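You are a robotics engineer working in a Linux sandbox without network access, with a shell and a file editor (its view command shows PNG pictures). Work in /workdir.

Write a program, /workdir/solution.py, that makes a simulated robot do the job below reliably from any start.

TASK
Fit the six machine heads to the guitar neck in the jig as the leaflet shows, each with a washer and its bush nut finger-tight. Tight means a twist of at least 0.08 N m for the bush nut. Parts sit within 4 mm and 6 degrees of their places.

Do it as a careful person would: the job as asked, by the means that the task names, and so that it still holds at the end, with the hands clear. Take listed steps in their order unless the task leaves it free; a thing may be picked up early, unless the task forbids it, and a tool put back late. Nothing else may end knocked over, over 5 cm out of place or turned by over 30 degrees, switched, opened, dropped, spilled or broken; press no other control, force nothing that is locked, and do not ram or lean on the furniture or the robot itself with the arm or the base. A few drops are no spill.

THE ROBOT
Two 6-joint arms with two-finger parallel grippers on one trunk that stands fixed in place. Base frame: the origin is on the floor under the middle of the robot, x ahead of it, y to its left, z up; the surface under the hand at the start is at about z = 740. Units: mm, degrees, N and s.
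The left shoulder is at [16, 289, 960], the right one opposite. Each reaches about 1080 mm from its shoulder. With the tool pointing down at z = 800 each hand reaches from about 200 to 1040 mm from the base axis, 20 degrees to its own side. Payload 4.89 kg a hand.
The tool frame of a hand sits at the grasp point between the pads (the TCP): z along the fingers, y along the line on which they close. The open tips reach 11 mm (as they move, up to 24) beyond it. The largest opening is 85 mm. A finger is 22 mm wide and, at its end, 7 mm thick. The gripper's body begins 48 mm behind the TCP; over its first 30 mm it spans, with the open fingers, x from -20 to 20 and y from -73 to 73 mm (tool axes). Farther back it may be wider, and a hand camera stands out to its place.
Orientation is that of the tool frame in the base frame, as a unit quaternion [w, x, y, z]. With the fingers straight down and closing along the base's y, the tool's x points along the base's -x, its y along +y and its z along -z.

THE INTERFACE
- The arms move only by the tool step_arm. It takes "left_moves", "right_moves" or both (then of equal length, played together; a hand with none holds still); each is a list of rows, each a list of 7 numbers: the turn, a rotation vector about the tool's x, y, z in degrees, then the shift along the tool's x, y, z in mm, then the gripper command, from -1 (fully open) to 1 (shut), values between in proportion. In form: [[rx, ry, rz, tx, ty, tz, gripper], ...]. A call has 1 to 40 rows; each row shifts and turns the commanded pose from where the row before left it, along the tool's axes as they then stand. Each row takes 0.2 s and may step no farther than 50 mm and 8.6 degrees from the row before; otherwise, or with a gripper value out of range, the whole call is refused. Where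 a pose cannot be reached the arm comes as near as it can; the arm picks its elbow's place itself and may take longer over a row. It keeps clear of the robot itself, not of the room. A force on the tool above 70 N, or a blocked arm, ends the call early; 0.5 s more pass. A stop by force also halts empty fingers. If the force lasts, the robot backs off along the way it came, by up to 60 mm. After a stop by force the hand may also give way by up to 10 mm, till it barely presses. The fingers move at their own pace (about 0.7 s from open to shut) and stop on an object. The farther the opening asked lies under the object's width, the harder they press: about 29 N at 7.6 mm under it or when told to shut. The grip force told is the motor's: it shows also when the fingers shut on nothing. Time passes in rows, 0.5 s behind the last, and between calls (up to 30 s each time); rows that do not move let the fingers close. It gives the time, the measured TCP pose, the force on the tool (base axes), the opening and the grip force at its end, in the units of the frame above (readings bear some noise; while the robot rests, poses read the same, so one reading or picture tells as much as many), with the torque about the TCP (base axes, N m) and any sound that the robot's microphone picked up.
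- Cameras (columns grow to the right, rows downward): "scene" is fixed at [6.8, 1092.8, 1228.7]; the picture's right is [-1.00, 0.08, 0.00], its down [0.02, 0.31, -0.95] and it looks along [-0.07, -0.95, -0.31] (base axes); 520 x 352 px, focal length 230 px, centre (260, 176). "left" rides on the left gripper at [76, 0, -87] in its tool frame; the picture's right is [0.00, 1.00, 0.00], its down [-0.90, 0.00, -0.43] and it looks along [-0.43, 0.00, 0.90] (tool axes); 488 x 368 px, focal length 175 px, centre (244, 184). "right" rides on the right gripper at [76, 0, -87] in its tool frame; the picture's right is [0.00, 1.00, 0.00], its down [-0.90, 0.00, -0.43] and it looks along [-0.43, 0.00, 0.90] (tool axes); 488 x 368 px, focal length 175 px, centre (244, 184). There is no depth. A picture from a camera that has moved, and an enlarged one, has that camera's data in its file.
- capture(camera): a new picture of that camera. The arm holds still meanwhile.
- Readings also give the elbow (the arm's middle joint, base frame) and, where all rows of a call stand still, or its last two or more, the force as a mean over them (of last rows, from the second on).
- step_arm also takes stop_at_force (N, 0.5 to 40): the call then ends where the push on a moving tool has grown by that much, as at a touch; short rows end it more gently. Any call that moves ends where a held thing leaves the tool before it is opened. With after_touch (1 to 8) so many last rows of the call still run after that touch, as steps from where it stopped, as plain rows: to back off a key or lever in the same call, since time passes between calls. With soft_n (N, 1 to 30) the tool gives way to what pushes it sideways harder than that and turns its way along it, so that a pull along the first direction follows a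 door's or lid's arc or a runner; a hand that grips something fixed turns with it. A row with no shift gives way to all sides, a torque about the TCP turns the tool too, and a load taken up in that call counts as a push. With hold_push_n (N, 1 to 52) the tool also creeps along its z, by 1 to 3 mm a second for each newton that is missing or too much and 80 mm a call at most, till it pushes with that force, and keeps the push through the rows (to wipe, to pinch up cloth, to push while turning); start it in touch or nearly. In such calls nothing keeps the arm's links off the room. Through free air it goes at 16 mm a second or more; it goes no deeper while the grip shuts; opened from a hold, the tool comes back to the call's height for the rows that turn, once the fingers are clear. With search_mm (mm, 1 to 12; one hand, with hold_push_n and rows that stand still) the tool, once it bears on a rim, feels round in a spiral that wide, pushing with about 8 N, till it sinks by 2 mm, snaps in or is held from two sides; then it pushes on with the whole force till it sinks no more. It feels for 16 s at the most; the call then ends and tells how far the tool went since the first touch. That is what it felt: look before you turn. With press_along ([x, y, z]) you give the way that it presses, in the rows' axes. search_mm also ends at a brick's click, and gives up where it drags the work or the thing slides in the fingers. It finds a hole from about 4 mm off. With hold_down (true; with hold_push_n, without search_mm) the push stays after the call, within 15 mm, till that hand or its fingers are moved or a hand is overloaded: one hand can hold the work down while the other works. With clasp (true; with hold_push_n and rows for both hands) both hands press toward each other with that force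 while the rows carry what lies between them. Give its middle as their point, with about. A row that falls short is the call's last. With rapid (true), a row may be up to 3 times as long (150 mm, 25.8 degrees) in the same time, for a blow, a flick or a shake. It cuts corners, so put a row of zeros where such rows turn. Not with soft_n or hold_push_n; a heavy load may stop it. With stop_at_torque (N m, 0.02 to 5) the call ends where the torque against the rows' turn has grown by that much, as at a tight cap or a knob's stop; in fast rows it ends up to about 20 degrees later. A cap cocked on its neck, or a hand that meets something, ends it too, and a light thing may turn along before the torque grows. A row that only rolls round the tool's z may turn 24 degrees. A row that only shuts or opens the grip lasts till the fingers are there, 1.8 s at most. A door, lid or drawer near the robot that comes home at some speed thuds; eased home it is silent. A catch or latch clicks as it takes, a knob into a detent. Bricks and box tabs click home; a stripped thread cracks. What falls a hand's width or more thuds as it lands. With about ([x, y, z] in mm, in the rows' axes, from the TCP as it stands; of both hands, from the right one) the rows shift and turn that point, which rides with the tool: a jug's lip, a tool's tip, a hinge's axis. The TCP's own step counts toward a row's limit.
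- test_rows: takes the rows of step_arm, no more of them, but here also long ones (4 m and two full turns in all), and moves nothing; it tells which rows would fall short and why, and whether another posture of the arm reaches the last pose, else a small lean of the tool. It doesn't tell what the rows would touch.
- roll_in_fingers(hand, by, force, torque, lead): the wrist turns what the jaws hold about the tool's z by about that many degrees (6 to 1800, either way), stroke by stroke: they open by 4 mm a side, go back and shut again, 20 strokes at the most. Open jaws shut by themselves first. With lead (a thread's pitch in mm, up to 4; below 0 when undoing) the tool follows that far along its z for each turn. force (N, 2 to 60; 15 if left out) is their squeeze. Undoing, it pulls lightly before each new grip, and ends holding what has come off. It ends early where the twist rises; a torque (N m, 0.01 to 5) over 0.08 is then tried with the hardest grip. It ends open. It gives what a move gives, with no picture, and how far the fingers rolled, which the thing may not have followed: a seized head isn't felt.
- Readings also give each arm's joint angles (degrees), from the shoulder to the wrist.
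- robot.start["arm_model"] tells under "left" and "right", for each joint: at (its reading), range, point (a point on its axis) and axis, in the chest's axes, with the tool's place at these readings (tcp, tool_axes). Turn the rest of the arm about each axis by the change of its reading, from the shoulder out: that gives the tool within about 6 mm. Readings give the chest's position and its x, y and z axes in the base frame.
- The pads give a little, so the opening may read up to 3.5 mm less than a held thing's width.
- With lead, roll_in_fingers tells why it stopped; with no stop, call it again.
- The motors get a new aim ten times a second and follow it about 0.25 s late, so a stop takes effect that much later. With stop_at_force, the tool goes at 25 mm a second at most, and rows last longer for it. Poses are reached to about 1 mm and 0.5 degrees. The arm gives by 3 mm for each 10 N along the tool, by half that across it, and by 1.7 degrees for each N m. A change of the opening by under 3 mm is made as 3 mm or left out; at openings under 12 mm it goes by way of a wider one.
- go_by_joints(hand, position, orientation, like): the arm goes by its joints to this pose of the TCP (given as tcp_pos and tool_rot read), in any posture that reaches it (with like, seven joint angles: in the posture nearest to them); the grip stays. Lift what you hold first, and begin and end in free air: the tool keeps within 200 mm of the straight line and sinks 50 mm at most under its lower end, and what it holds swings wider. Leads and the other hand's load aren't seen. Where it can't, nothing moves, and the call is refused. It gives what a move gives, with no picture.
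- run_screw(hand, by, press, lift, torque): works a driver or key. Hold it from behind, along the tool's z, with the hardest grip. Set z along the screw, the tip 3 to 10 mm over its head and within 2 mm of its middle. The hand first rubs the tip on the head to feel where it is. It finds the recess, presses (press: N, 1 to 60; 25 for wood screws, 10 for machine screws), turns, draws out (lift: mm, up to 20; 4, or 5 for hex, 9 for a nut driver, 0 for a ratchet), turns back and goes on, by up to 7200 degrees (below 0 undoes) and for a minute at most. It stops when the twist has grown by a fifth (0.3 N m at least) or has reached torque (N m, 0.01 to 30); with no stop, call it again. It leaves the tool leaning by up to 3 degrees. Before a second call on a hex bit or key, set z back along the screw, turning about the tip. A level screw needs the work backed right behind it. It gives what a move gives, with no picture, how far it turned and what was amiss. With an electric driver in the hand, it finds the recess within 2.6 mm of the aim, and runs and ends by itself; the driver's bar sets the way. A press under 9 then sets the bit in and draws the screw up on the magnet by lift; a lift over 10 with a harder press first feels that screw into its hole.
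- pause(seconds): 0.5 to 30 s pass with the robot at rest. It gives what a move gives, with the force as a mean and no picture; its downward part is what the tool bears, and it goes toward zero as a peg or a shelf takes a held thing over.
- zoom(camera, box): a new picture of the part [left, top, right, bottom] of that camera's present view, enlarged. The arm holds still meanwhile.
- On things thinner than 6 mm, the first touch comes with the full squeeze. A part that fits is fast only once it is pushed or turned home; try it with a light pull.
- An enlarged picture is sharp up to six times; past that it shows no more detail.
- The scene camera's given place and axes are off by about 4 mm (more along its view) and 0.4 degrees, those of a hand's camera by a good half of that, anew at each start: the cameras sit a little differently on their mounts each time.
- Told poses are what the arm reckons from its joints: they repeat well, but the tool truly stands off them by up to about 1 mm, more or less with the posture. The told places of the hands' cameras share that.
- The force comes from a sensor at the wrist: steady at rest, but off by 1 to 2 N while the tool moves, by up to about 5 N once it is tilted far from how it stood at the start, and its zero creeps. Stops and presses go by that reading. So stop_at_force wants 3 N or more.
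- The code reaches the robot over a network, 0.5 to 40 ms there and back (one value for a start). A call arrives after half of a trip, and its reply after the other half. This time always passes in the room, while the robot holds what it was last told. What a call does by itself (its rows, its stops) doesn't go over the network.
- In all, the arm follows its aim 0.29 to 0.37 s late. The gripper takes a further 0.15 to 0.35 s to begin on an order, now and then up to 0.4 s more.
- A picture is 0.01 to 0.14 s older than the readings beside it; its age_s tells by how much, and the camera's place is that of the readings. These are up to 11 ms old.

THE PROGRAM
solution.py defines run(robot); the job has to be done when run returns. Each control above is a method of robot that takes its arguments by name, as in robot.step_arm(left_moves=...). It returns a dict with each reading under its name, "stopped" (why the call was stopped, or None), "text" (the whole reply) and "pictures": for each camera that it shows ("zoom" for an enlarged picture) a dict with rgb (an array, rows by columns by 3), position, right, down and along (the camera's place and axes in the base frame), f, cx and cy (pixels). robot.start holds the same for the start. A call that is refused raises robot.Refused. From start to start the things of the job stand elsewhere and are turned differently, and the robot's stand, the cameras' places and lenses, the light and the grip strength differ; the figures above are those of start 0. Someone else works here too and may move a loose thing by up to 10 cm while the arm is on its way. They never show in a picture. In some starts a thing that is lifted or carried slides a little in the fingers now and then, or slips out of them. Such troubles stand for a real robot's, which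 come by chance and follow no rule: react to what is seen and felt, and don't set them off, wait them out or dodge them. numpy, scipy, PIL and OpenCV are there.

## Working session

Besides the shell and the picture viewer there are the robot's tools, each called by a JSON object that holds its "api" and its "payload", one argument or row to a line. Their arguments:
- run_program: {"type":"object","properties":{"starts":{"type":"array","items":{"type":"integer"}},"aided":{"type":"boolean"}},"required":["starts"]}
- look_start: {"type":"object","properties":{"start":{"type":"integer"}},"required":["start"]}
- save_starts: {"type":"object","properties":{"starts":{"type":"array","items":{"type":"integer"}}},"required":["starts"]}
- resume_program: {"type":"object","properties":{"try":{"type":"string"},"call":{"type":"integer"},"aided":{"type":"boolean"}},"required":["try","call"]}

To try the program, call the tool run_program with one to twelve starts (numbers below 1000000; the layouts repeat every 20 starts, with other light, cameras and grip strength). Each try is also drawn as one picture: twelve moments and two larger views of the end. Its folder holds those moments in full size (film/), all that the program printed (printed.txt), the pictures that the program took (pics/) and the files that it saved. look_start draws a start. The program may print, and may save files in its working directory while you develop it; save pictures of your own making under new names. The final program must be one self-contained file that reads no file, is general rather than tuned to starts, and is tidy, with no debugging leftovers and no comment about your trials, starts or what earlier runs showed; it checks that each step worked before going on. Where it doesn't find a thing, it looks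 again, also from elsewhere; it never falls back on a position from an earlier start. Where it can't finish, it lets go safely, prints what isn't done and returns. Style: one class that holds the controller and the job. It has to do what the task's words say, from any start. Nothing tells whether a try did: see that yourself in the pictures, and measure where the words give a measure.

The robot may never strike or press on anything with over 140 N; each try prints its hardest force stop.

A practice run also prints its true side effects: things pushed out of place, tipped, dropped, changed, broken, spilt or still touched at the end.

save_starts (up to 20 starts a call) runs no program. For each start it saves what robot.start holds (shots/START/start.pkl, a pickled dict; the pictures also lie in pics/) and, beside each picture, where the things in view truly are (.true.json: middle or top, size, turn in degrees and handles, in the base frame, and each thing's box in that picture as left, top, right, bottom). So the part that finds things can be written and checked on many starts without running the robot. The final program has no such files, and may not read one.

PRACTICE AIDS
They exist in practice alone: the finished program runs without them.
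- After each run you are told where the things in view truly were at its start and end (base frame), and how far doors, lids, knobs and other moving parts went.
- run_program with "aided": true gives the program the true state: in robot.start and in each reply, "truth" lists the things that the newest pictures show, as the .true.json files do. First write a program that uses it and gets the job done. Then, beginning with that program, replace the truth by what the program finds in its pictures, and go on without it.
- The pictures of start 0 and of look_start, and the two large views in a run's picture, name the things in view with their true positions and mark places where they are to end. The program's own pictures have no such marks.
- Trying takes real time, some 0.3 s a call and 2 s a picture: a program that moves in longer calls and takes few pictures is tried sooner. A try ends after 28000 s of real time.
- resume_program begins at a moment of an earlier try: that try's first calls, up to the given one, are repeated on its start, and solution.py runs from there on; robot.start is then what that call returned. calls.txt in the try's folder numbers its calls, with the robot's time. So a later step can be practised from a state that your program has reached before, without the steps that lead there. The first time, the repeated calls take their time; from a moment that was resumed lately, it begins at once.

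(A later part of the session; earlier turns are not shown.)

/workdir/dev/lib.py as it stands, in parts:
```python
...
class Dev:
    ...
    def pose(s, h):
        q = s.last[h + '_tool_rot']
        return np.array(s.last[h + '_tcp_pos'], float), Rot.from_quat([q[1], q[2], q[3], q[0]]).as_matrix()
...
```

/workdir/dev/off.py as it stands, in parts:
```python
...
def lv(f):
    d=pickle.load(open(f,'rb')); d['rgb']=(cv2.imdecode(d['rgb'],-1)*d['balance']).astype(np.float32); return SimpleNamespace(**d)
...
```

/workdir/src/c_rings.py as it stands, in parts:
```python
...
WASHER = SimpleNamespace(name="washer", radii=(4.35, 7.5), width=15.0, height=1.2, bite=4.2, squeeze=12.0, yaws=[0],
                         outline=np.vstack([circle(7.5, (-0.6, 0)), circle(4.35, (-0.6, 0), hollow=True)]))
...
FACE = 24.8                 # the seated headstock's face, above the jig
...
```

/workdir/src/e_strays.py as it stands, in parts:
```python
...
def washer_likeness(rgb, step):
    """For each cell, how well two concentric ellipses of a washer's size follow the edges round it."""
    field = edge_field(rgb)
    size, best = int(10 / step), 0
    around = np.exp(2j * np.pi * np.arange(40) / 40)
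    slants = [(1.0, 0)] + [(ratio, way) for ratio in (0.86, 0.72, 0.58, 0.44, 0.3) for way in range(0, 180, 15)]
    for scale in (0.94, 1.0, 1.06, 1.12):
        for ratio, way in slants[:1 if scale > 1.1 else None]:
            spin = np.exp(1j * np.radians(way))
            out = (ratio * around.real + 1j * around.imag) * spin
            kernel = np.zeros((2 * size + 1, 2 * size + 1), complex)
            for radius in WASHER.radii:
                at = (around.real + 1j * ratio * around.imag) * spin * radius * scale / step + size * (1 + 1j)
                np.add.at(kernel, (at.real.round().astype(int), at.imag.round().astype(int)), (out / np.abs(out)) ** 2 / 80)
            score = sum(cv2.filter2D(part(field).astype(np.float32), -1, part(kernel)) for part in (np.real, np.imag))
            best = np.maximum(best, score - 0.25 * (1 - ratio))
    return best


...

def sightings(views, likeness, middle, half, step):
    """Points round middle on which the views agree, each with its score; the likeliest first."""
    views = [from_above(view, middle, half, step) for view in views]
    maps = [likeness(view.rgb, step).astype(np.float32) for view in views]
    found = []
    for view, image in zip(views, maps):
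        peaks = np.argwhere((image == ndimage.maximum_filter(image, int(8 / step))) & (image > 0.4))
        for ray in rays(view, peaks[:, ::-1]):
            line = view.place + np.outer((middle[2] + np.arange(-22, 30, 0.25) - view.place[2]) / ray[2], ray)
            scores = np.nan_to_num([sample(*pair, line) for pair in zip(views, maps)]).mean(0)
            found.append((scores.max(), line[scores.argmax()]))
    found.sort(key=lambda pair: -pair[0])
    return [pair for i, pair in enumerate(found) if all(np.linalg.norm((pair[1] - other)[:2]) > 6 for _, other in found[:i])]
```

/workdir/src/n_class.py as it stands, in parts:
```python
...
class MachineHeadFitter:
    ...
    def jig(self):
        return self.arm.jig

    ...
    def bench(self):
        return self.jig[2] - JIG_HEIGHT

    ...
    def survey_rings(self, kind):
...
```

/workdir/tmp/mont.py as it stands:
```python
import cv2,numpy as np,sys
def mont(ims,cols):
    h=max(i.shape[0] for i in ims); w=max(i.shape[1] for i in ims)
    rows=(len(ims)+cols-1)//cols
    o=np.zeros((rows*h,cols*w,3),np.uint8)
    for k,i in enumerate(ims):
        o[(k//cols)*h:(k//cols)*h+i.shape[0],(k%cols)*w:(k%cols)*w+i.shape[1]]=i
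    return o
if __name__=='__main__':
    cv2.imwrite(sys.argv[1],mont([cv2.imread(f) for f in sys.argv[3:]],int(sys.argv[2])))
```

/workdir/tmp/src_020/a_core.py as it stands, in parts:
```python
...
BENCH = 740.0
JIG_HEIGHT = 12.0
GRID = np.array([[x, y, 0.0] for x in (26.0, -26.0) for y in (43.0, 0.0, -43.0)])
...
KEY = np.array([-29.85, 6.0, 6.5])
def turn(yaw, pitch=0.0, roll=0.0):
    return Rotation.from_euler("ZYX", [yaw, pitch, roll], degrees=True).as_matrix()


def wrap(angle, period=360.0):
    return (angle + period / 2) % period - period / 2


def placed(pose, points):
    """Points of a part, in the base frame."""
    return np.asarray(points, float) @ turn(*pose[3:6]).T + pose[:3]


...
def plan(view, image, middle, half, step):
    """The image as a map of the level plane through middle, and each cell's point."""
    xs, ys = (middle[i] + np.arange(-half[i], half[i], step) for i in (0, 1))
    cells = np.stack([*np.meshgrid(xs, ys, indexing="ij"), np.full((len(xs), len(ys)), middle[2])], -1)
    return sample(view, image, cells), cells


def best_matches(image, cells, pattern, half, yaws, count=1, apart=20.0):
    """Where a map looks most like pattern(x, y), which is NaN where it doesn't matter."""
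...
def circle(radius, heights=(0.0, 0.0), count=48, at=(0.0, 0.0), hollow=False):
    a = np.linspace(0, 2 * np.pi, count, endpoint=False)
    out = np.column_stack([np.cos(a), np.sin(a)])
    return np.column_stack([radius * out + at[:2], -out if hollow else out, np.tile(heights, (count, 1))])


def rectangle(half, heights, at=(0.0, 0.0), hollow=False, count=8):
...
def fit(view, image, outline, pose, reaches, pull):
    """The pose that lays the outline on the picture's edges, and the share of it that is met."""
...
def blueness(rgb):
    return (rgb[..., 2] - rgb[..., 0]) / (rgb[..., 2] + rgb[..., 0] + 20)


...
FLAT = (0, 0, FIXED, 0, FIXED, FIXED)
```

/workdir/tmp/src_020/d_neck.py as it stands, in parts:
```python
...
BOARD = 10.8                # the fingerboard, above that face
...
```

View /workdir/tmp/s.png

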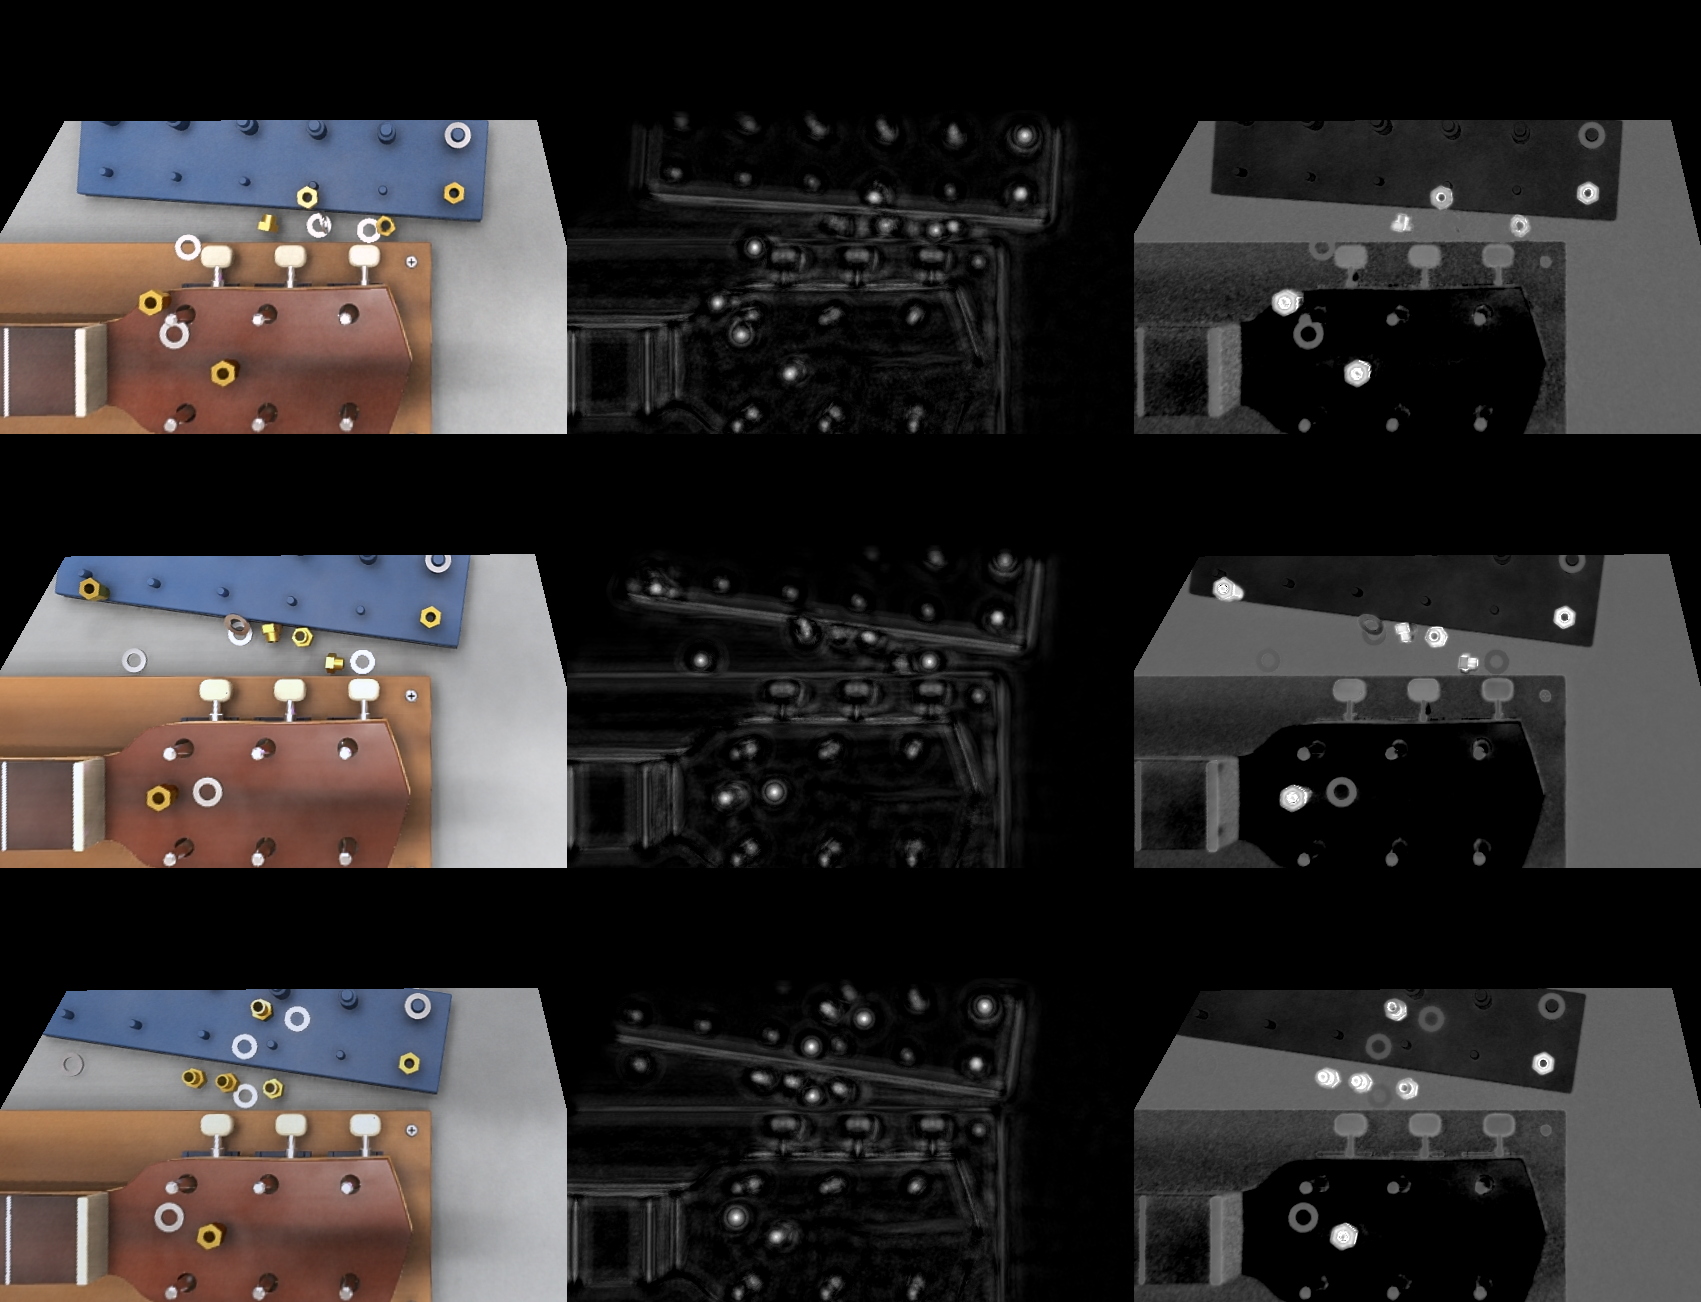

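```bash
cd /workdir && cp -r src tmp/src_035 && python3 - <<'EOF'
s=open('src/e_strays.py').read()
s=s.replace('''    slants = [(1.0, 0)] + [(ratio, way) for ratio in (0.86, 0.72, 0.58, 0.44, 0.3) for way in range(0, 180, 15)]
    for scale in (0.94, 1.0, 1.06, 1.12):
        for ratio, way in slants[:1 if scale > 1.1 else None]:
            spin = np.exp(1j * np.radians(way))
            out = (ratio * around.real + 1j * around.imag) * spin
            kernel = np.zeros((2 * size + 1, 2 * size + 1), complex)
            for radius in WASHER.radii:
                at = (around.real + 1j * ratio * around.imag) * spin * radius * scale / step + size * (1 + 1j)
                np.add.at(kernel, (at.real.round().astype(int), at.imag.round().astype(int)), (out / np.abs(out)) ** 2 / 80)
            score = sum(cv2.filter2D(part(field).astype(np.float32), -1, part(kernel)) for part in (np.real, np.imag))
            best = np.maximum(best, score - 0.25 * (1 - ratio))
''','''    shapes = [(scale, 1.0, 0) for scale in (0.93, 1.0, 1.07, 1.14)]
    shapes += [(1.0, ratio, way) for ratio in (0.86, 0.72, 0.58, 0.44, 0.3) for way in range(0, 180, 15)]
    for scale, ratio, way in shapes:
        spin = np.exp(1j * np.radians(way))
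        out = (ratio * around.real + 1j * around.imag) * spin
        kernel = np.zeros((2 * size + 1, 2 * size + 1), complex)
        for radius in WASHER.radii:
            at = (around.real + 1j * ratio * around.imag) * spin * radius * scale / step + size * (1 + 1j)
            np.add.at(kernel, (at.real.round().astype(int), at.imag.round().astype(int)), (out / abs(out)) ** 2 / 80)
        score = sum(cv2.filter2D(part(field).astype(np.float32), -1, part(kernel)) for part in (np.real, np.imag))
        best = np.maximum(best, score - 0.15 * (1 - ratio))
''').replace("np.arange(-22, 30, 0.25)","np.arange(-depth, depth, 0.25)").replace("def sightings(views, likeness, middle, half, step):","def sightings(views, likeness, middle, half, depth, step):")
open('src/e_strays.py','w').write(s)
EOF
cat > src/f_ground.py <<'EOF'


# The ground that a fallen part may lie on. Levels are heights above the bench.
FRONT = -193.0              # the bench's front edge, from the jig
JIG_EDGE = 64.5
RACK_HALF = (30.0, 125.0)   # the peg board
RACK_HEIGHT = 8.0
PEGS = np.array([[x, y, 0.0] for x in (-17.0, 17.0) for y in range(-105, 106, 42)])
LEVELS = np.array([0.0, RACK_HEIGHT, JIG_HEIGHT, JIG_HEIGHT + FACE])
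EDGE = np.array([[0.0, y, 1, 0, 0, 0] for y in np.r_[-16:-8:0.5, 8.5:16.5:0.5]])


def within(pose, points):
    """The x and y of points in a part's frame."""
    return np.moveaxis((points[..., :2] - pose[:2]) @ turn(pose[3])[:2, :2], -1, 0)


def rack_in(view, middle):
    """The peg board's pose, on its top, and how well it matches."""
    def pattern(x, y):
        edge = np.maximum(np.abs(x) - RACK_HALF[0], np.abs(y) - RACK_HALF[1])
        return np.where(edge < 8, edge < 0, np.nan)

    blue = blueness(cv2.GaussianBlur(view.rgb, (0, 0), 0.6))
    flat, cells = plan(view, np.clip(blue, 0, 0.2), middle, (150, 280), 2.0)
    score, rack = best_matches(flat, cells, pattern, (100, 140), range(-30, 31, 3))[0]
    return fit(view, blue, rectangle(RACK_HALF, (0, 0), count=24), rack, (6, 4, 2), FLAT)[0], score


def ground_map(jig, rack, rings):
    """The top of whatever stands on the bench, in cells of a millimetre; rings are washers and nuts in place."""
    cells = np.moveaxis(np.mgrid[-230:150, -350:320], 0, -1) + jig[:2].round()
    (x, y), (across, along) = within(jig, cells), within(rack, cells)
    key = np.abs((y + KEY[1] * np.sign(x) + 21.5) % 43 - 21.5)
    neck = np.abs(x) < np.interp(y, (-350, -78, -58, 63, 75), (25, 22, 39, 39, 0))
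    height = np.select(
        [neck & (y < -85), neck, (np.abs(y) < 64) & (np.abs(x) < 63) & (key < np.where(np.abs(x) > 48, 9, 3)),
         (np.abs(x) < JIG_EDGE) & (y < 88), (np.abs(across) < RACK_HALF[0]) & (np.abs(along) < RACK_HALF[1]), x > FRONT],
        [LEVELS[3] + BOARD, LEVELS[3], JIG_HEIGHT + 11, JIG_HEIGHT, RACK_HEIGHT, 0.0], -BENCH)
    discs = [(at, 3.2) for at in placed(jig, GRID)] + [(at, 7.2) for at in rings]
    discs += [(placed(rack, at), 5.5 if at[0] < 0 else 2.5) for at in PEGS]
    tops = np.zeros_like(height)
    for at, radius in discs:
        tops[np.linalg.norm(cells - at[:2], axis=-1) < radius] = 12
    return SimpleNamespace(cells=cells, height=height + tops, jig=jig, rack=rack)


def lookup(ground, layer, points):
    index = np.clip(np.round(points[..., :2] - ground.cells[0, 0]).astype(int), 0, np.array(layer.shape) - 1)
    return layer[index[..., 0], index[..., 1]]


def under_fingers(ground, places, yaw, opening=0.0, margin=0.8):
    """The highest ground under the fingertips at these places, as they shut from opening to a part's size."""
    half = np.linspace(min(5.0, opening / 2), opening / 2 + 7 + margin, 6)
    points = np.stack(np.meshgrid(np.linspace(-11 - margin, 11 + margin, 11), np.r_[-half, half]), -1).reshape(-1, 2)
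    return lookup(ground, ground.height, places[..., None, :2] + points @ turn(yaw)[:2, :2].T).max(-1)


def way(yaw):
    return turn(yaw)[:, 0]


def brinks(ground, level):
    """Places on a level, 4 mm short of a straight edge with room for the fingers, and the yaw toward that edge."""
    on = ground.height == level
    places = ground.cells[on & (ndimage.distance_transform_edt(ground.height >= level) < 6)]
    found = []
    for yaw in (ground.rack if level == RACK_HEIGHT else ground.jig)[3] + np.arange(0, 360, 90):
        ahead, aside = turn(yaw)[:2, :2].T
        good = under_fingers(ground, places + 17 * ahead, yaw, 20.0) < level - 4.5
        good &= under_fingers(ground, places - 20 * ahead, yaw) == level
        for side in (-12, 0, 12):
            good &= lookup(ground, on, places + 3 * ahead + side * aside)
        found += [(*place, yaw) for place in places[good]]
    return np.array(found)


def next_slide(ground, level, start):
    """A straight slide that takes a washer toward an edge: its shift, and the fingers' offset and yaw.

    The fingers draw it from above, but on the peg board, which would come along, they push it from behind.
    """
    on = ground.height == level
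    room = ndimage.distance_transform_edt(ground.height <= level) - 0.5
    inside = ndimage.distance_transform_edt(ground.height >= level)
    toll = np.where(on & (inside > 2), 2 + np.maximum(0, 12 - room) ** 2 / 3, 1e4)[::2, ::2]
    togo = np.full(toll.shape, 1e4)
    togo[tuple(((brinks(ground, level)[:, :2] - ground.cells[0, 0]) // 2).astype(int).T)] = 0
    for _ in range(400):
        beside = np.minimum(cv2.erode(togo, np.uint8([[0, 1, 0], [1, 1, 1], [0, 1, 0]])) + toll,
                            cv2.erode(togo, np.ones((3, 3), np.uint8)) + 1.4 * toll)
        togo = np.minimum(togo, beside)
    togo = np.kron(togo, np.ones((2, 2)))
    lengths = np.arange(0, 70 if level == 0 else 45)
    options = []
    for yaw in (ground.rack if level == RACK_HEIGHT else ground.jig)[3] + np.arange(0, 360, 15):
        ahead, aside = turn(yaw)[:2, :2].T
        path = start[:2] + np.outer(lengths, ahead)
        free = lookup(ground, room, path) > min(7.5, lookup(ground, room, start) - 0.5)
        free &= lookup(ground, inside, path) > min(3.0, lookup(ground, inside, start) - 0.5)
        holds = [(-20 * ahead, yaw), (-16.5 * ahead, yaw + 90)] if level == RACK_HEIGHT else [
            (offset, yaw + swing) for swing in (0, 90) for offset in (0 * ahead, 6 * ahead, -6 * ahead, 5 * aside, -5 * aside)]
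        for rank, (offset, finger_yaw) in enumerate(holds):
            good = np.logical_and.accumulate(free & (under_fingers(ground, path + offset, finger_yaw) <= level))
            costs = np.where(good & (lengths >= 3), lookup(ground, togo, path) + 0.2 * lengths + rank, np.inf)
            options.append((costs.min(), lengths[costs.argmin()] * way(yaw), np.r_[offset, 0], finger_yaw))
    best = min(options, key=lambda option: option[0])
    return best[1:] if best[0] < 1e4 else None


def free_grasp(ground, level, part):
    """A place and yaw at which the open fingers go down to level round a part, or None."""
    for margin in (3.0, 1.8, 0.6):
        for offset in (0, 3, -3, 6, -6):
            yaws = [yaw for yaw in range(0, 180, 10)
                    if under_fingers(ground, part + offset * way(yaw), yaw, 18.0, margin) <= level + 1]
            if yaws:
                yaw = min(yaws, key=lambda yaw: sum(abs(wrap(yaw - other, 180)) for other in yaws))
                return part + offset * way(yaw), yaw
    return None
EOF
cat > tmp/s2.py <<'EOF'
exec(open('/workdir/dev/off.py').read())
import time
ims=[]
for r,rr in (('runs/033_start14','runs/021_start14'),('runs/034_start12','runs/021_start12')):
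    v=lv(sorted(glob.glob(rr+'/v*survey_rings.pkl'))[0]); j=v.jig
    t=time.time(); rack,score=rack_in(v,placed(j,(-125,-10,-4))); print(rack-j,score,time.time()-t)
    g=ground_map(j,rack,placed(rack,PEGS[3:]))
    im=cv2.applyColorMap((g.height.clip(-5,55)*4+20).astype(np.uint8),cv2.COLORMAP_VIRIDIS); im=cv2.resize(im,None,fx=2,fy=2,interpolation=0)
    P=lambda p: tuple(int(a) for a in ((p[:2]-g.cells[0,0])*2+1)[::-1])
    for L in LEVELS:
        for b in brinks(g,L): cv2.circle(im,P(b),0,(255,255,255),-1)
    rng=np.random.default_rng(0)
    for L,n in zip(LEVELS,(5,9,5,5)):
        room=ndimage.distance_transform_edt(g.height<=L)
        ok=(g.height==L)&(room>8)&(np.abs(g.cells[...,1]-j[1])<90)&(g.cells[...,0]-j[0]>-150)&(g.cells[...,0]-j[0]<(40 if L else 100))&(ndimage.distance_transform_edt(g.height>=L)>2)
        br=brinks(g,L)
        for p in g.cells[ok][rng.choice(ok.sum(),n)]:
            cv2.circle(im,P(p),15,(0,0,255),1); t=time.time()
            for k in range(12):
                if np.linalg.norm(br[:,:2]-p,axis=1).min()<2.5: break
                o=next_slide(g,L,p)
                if o is None: k=-1; cv2.circle(im,P(p),5,(255,0,255),-1); break
                cv2.arrowedLine(im,P(p),P(p+o[0][:2]),(0,128,255),1,tipLength=0.1); p=p+o[0][:2]
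            print(L,k,round(time.time()-t,1),end=' | ')
    print(); ims.append(im[:720,200:1200])
cv2.imwrite('tmp/s.png',mont(ims,1))
EOF
python3 tmp/s2.py
```

```text
[-117.772   -2.431   -4.      -3.951   -0.      -0.   ] 0.6764661073684692 0.3384079933166504
0.0 5 2.7 | 0.0 6 4.3 | 0.0 7 3.4 | 0.0 7 3.4 | 0.0 6 3.0 | 8.0 0 0.0 | 8.0 0 0.0 | 8.0 0 0.0 | 8.0 1 0.4 | 8.0 1 0.4 | 8.0 1 0.4 | 8.0 0 0.0 | 8.0 1 0.4 | 8.0 1 0.6 | 12.0 1 0.6 | 12.0 2 1.3 | 12.0 3 1.6 | 12.0 1 0.6 | 12.0 1 0.5 | 36.8 1 0.4 | 36.8 2 0.8 | 36.8 2 0.8 | 36.8 1 0.4 | 36.8 0 0.0 | 
[-129.963  -14.194   -4.      -7.644   -0.       0.   ] 0.6807848811149597 0.284743070602417
0.0 6 3.2 | 0.0 6 4.1 | 0.0 5 2.4 | 0.0 3 1.6 | 0.0 4 1.9 | 8.0 4 1.5 | 8.0 4 1.6 | 8.0 1 0.4 | 8.0 1 0.4 | 8.0 3 1.1 | 8.0 1 0.4 | 8.0 1 0.4 | 8.0 1 0.4 | 8.0 2 0.8 | 12.0 1 0.6 | 12.0 3 2.0 | 12.0 3 2.0 | 12.0 3 2.4 | 12.0 3 2.3 | 36.8 1 0.6 | 36.8 1 0.6 | 36.8 2 1.2 | 36.8 1 0.6 | 36.8 0 0.0 | 
```

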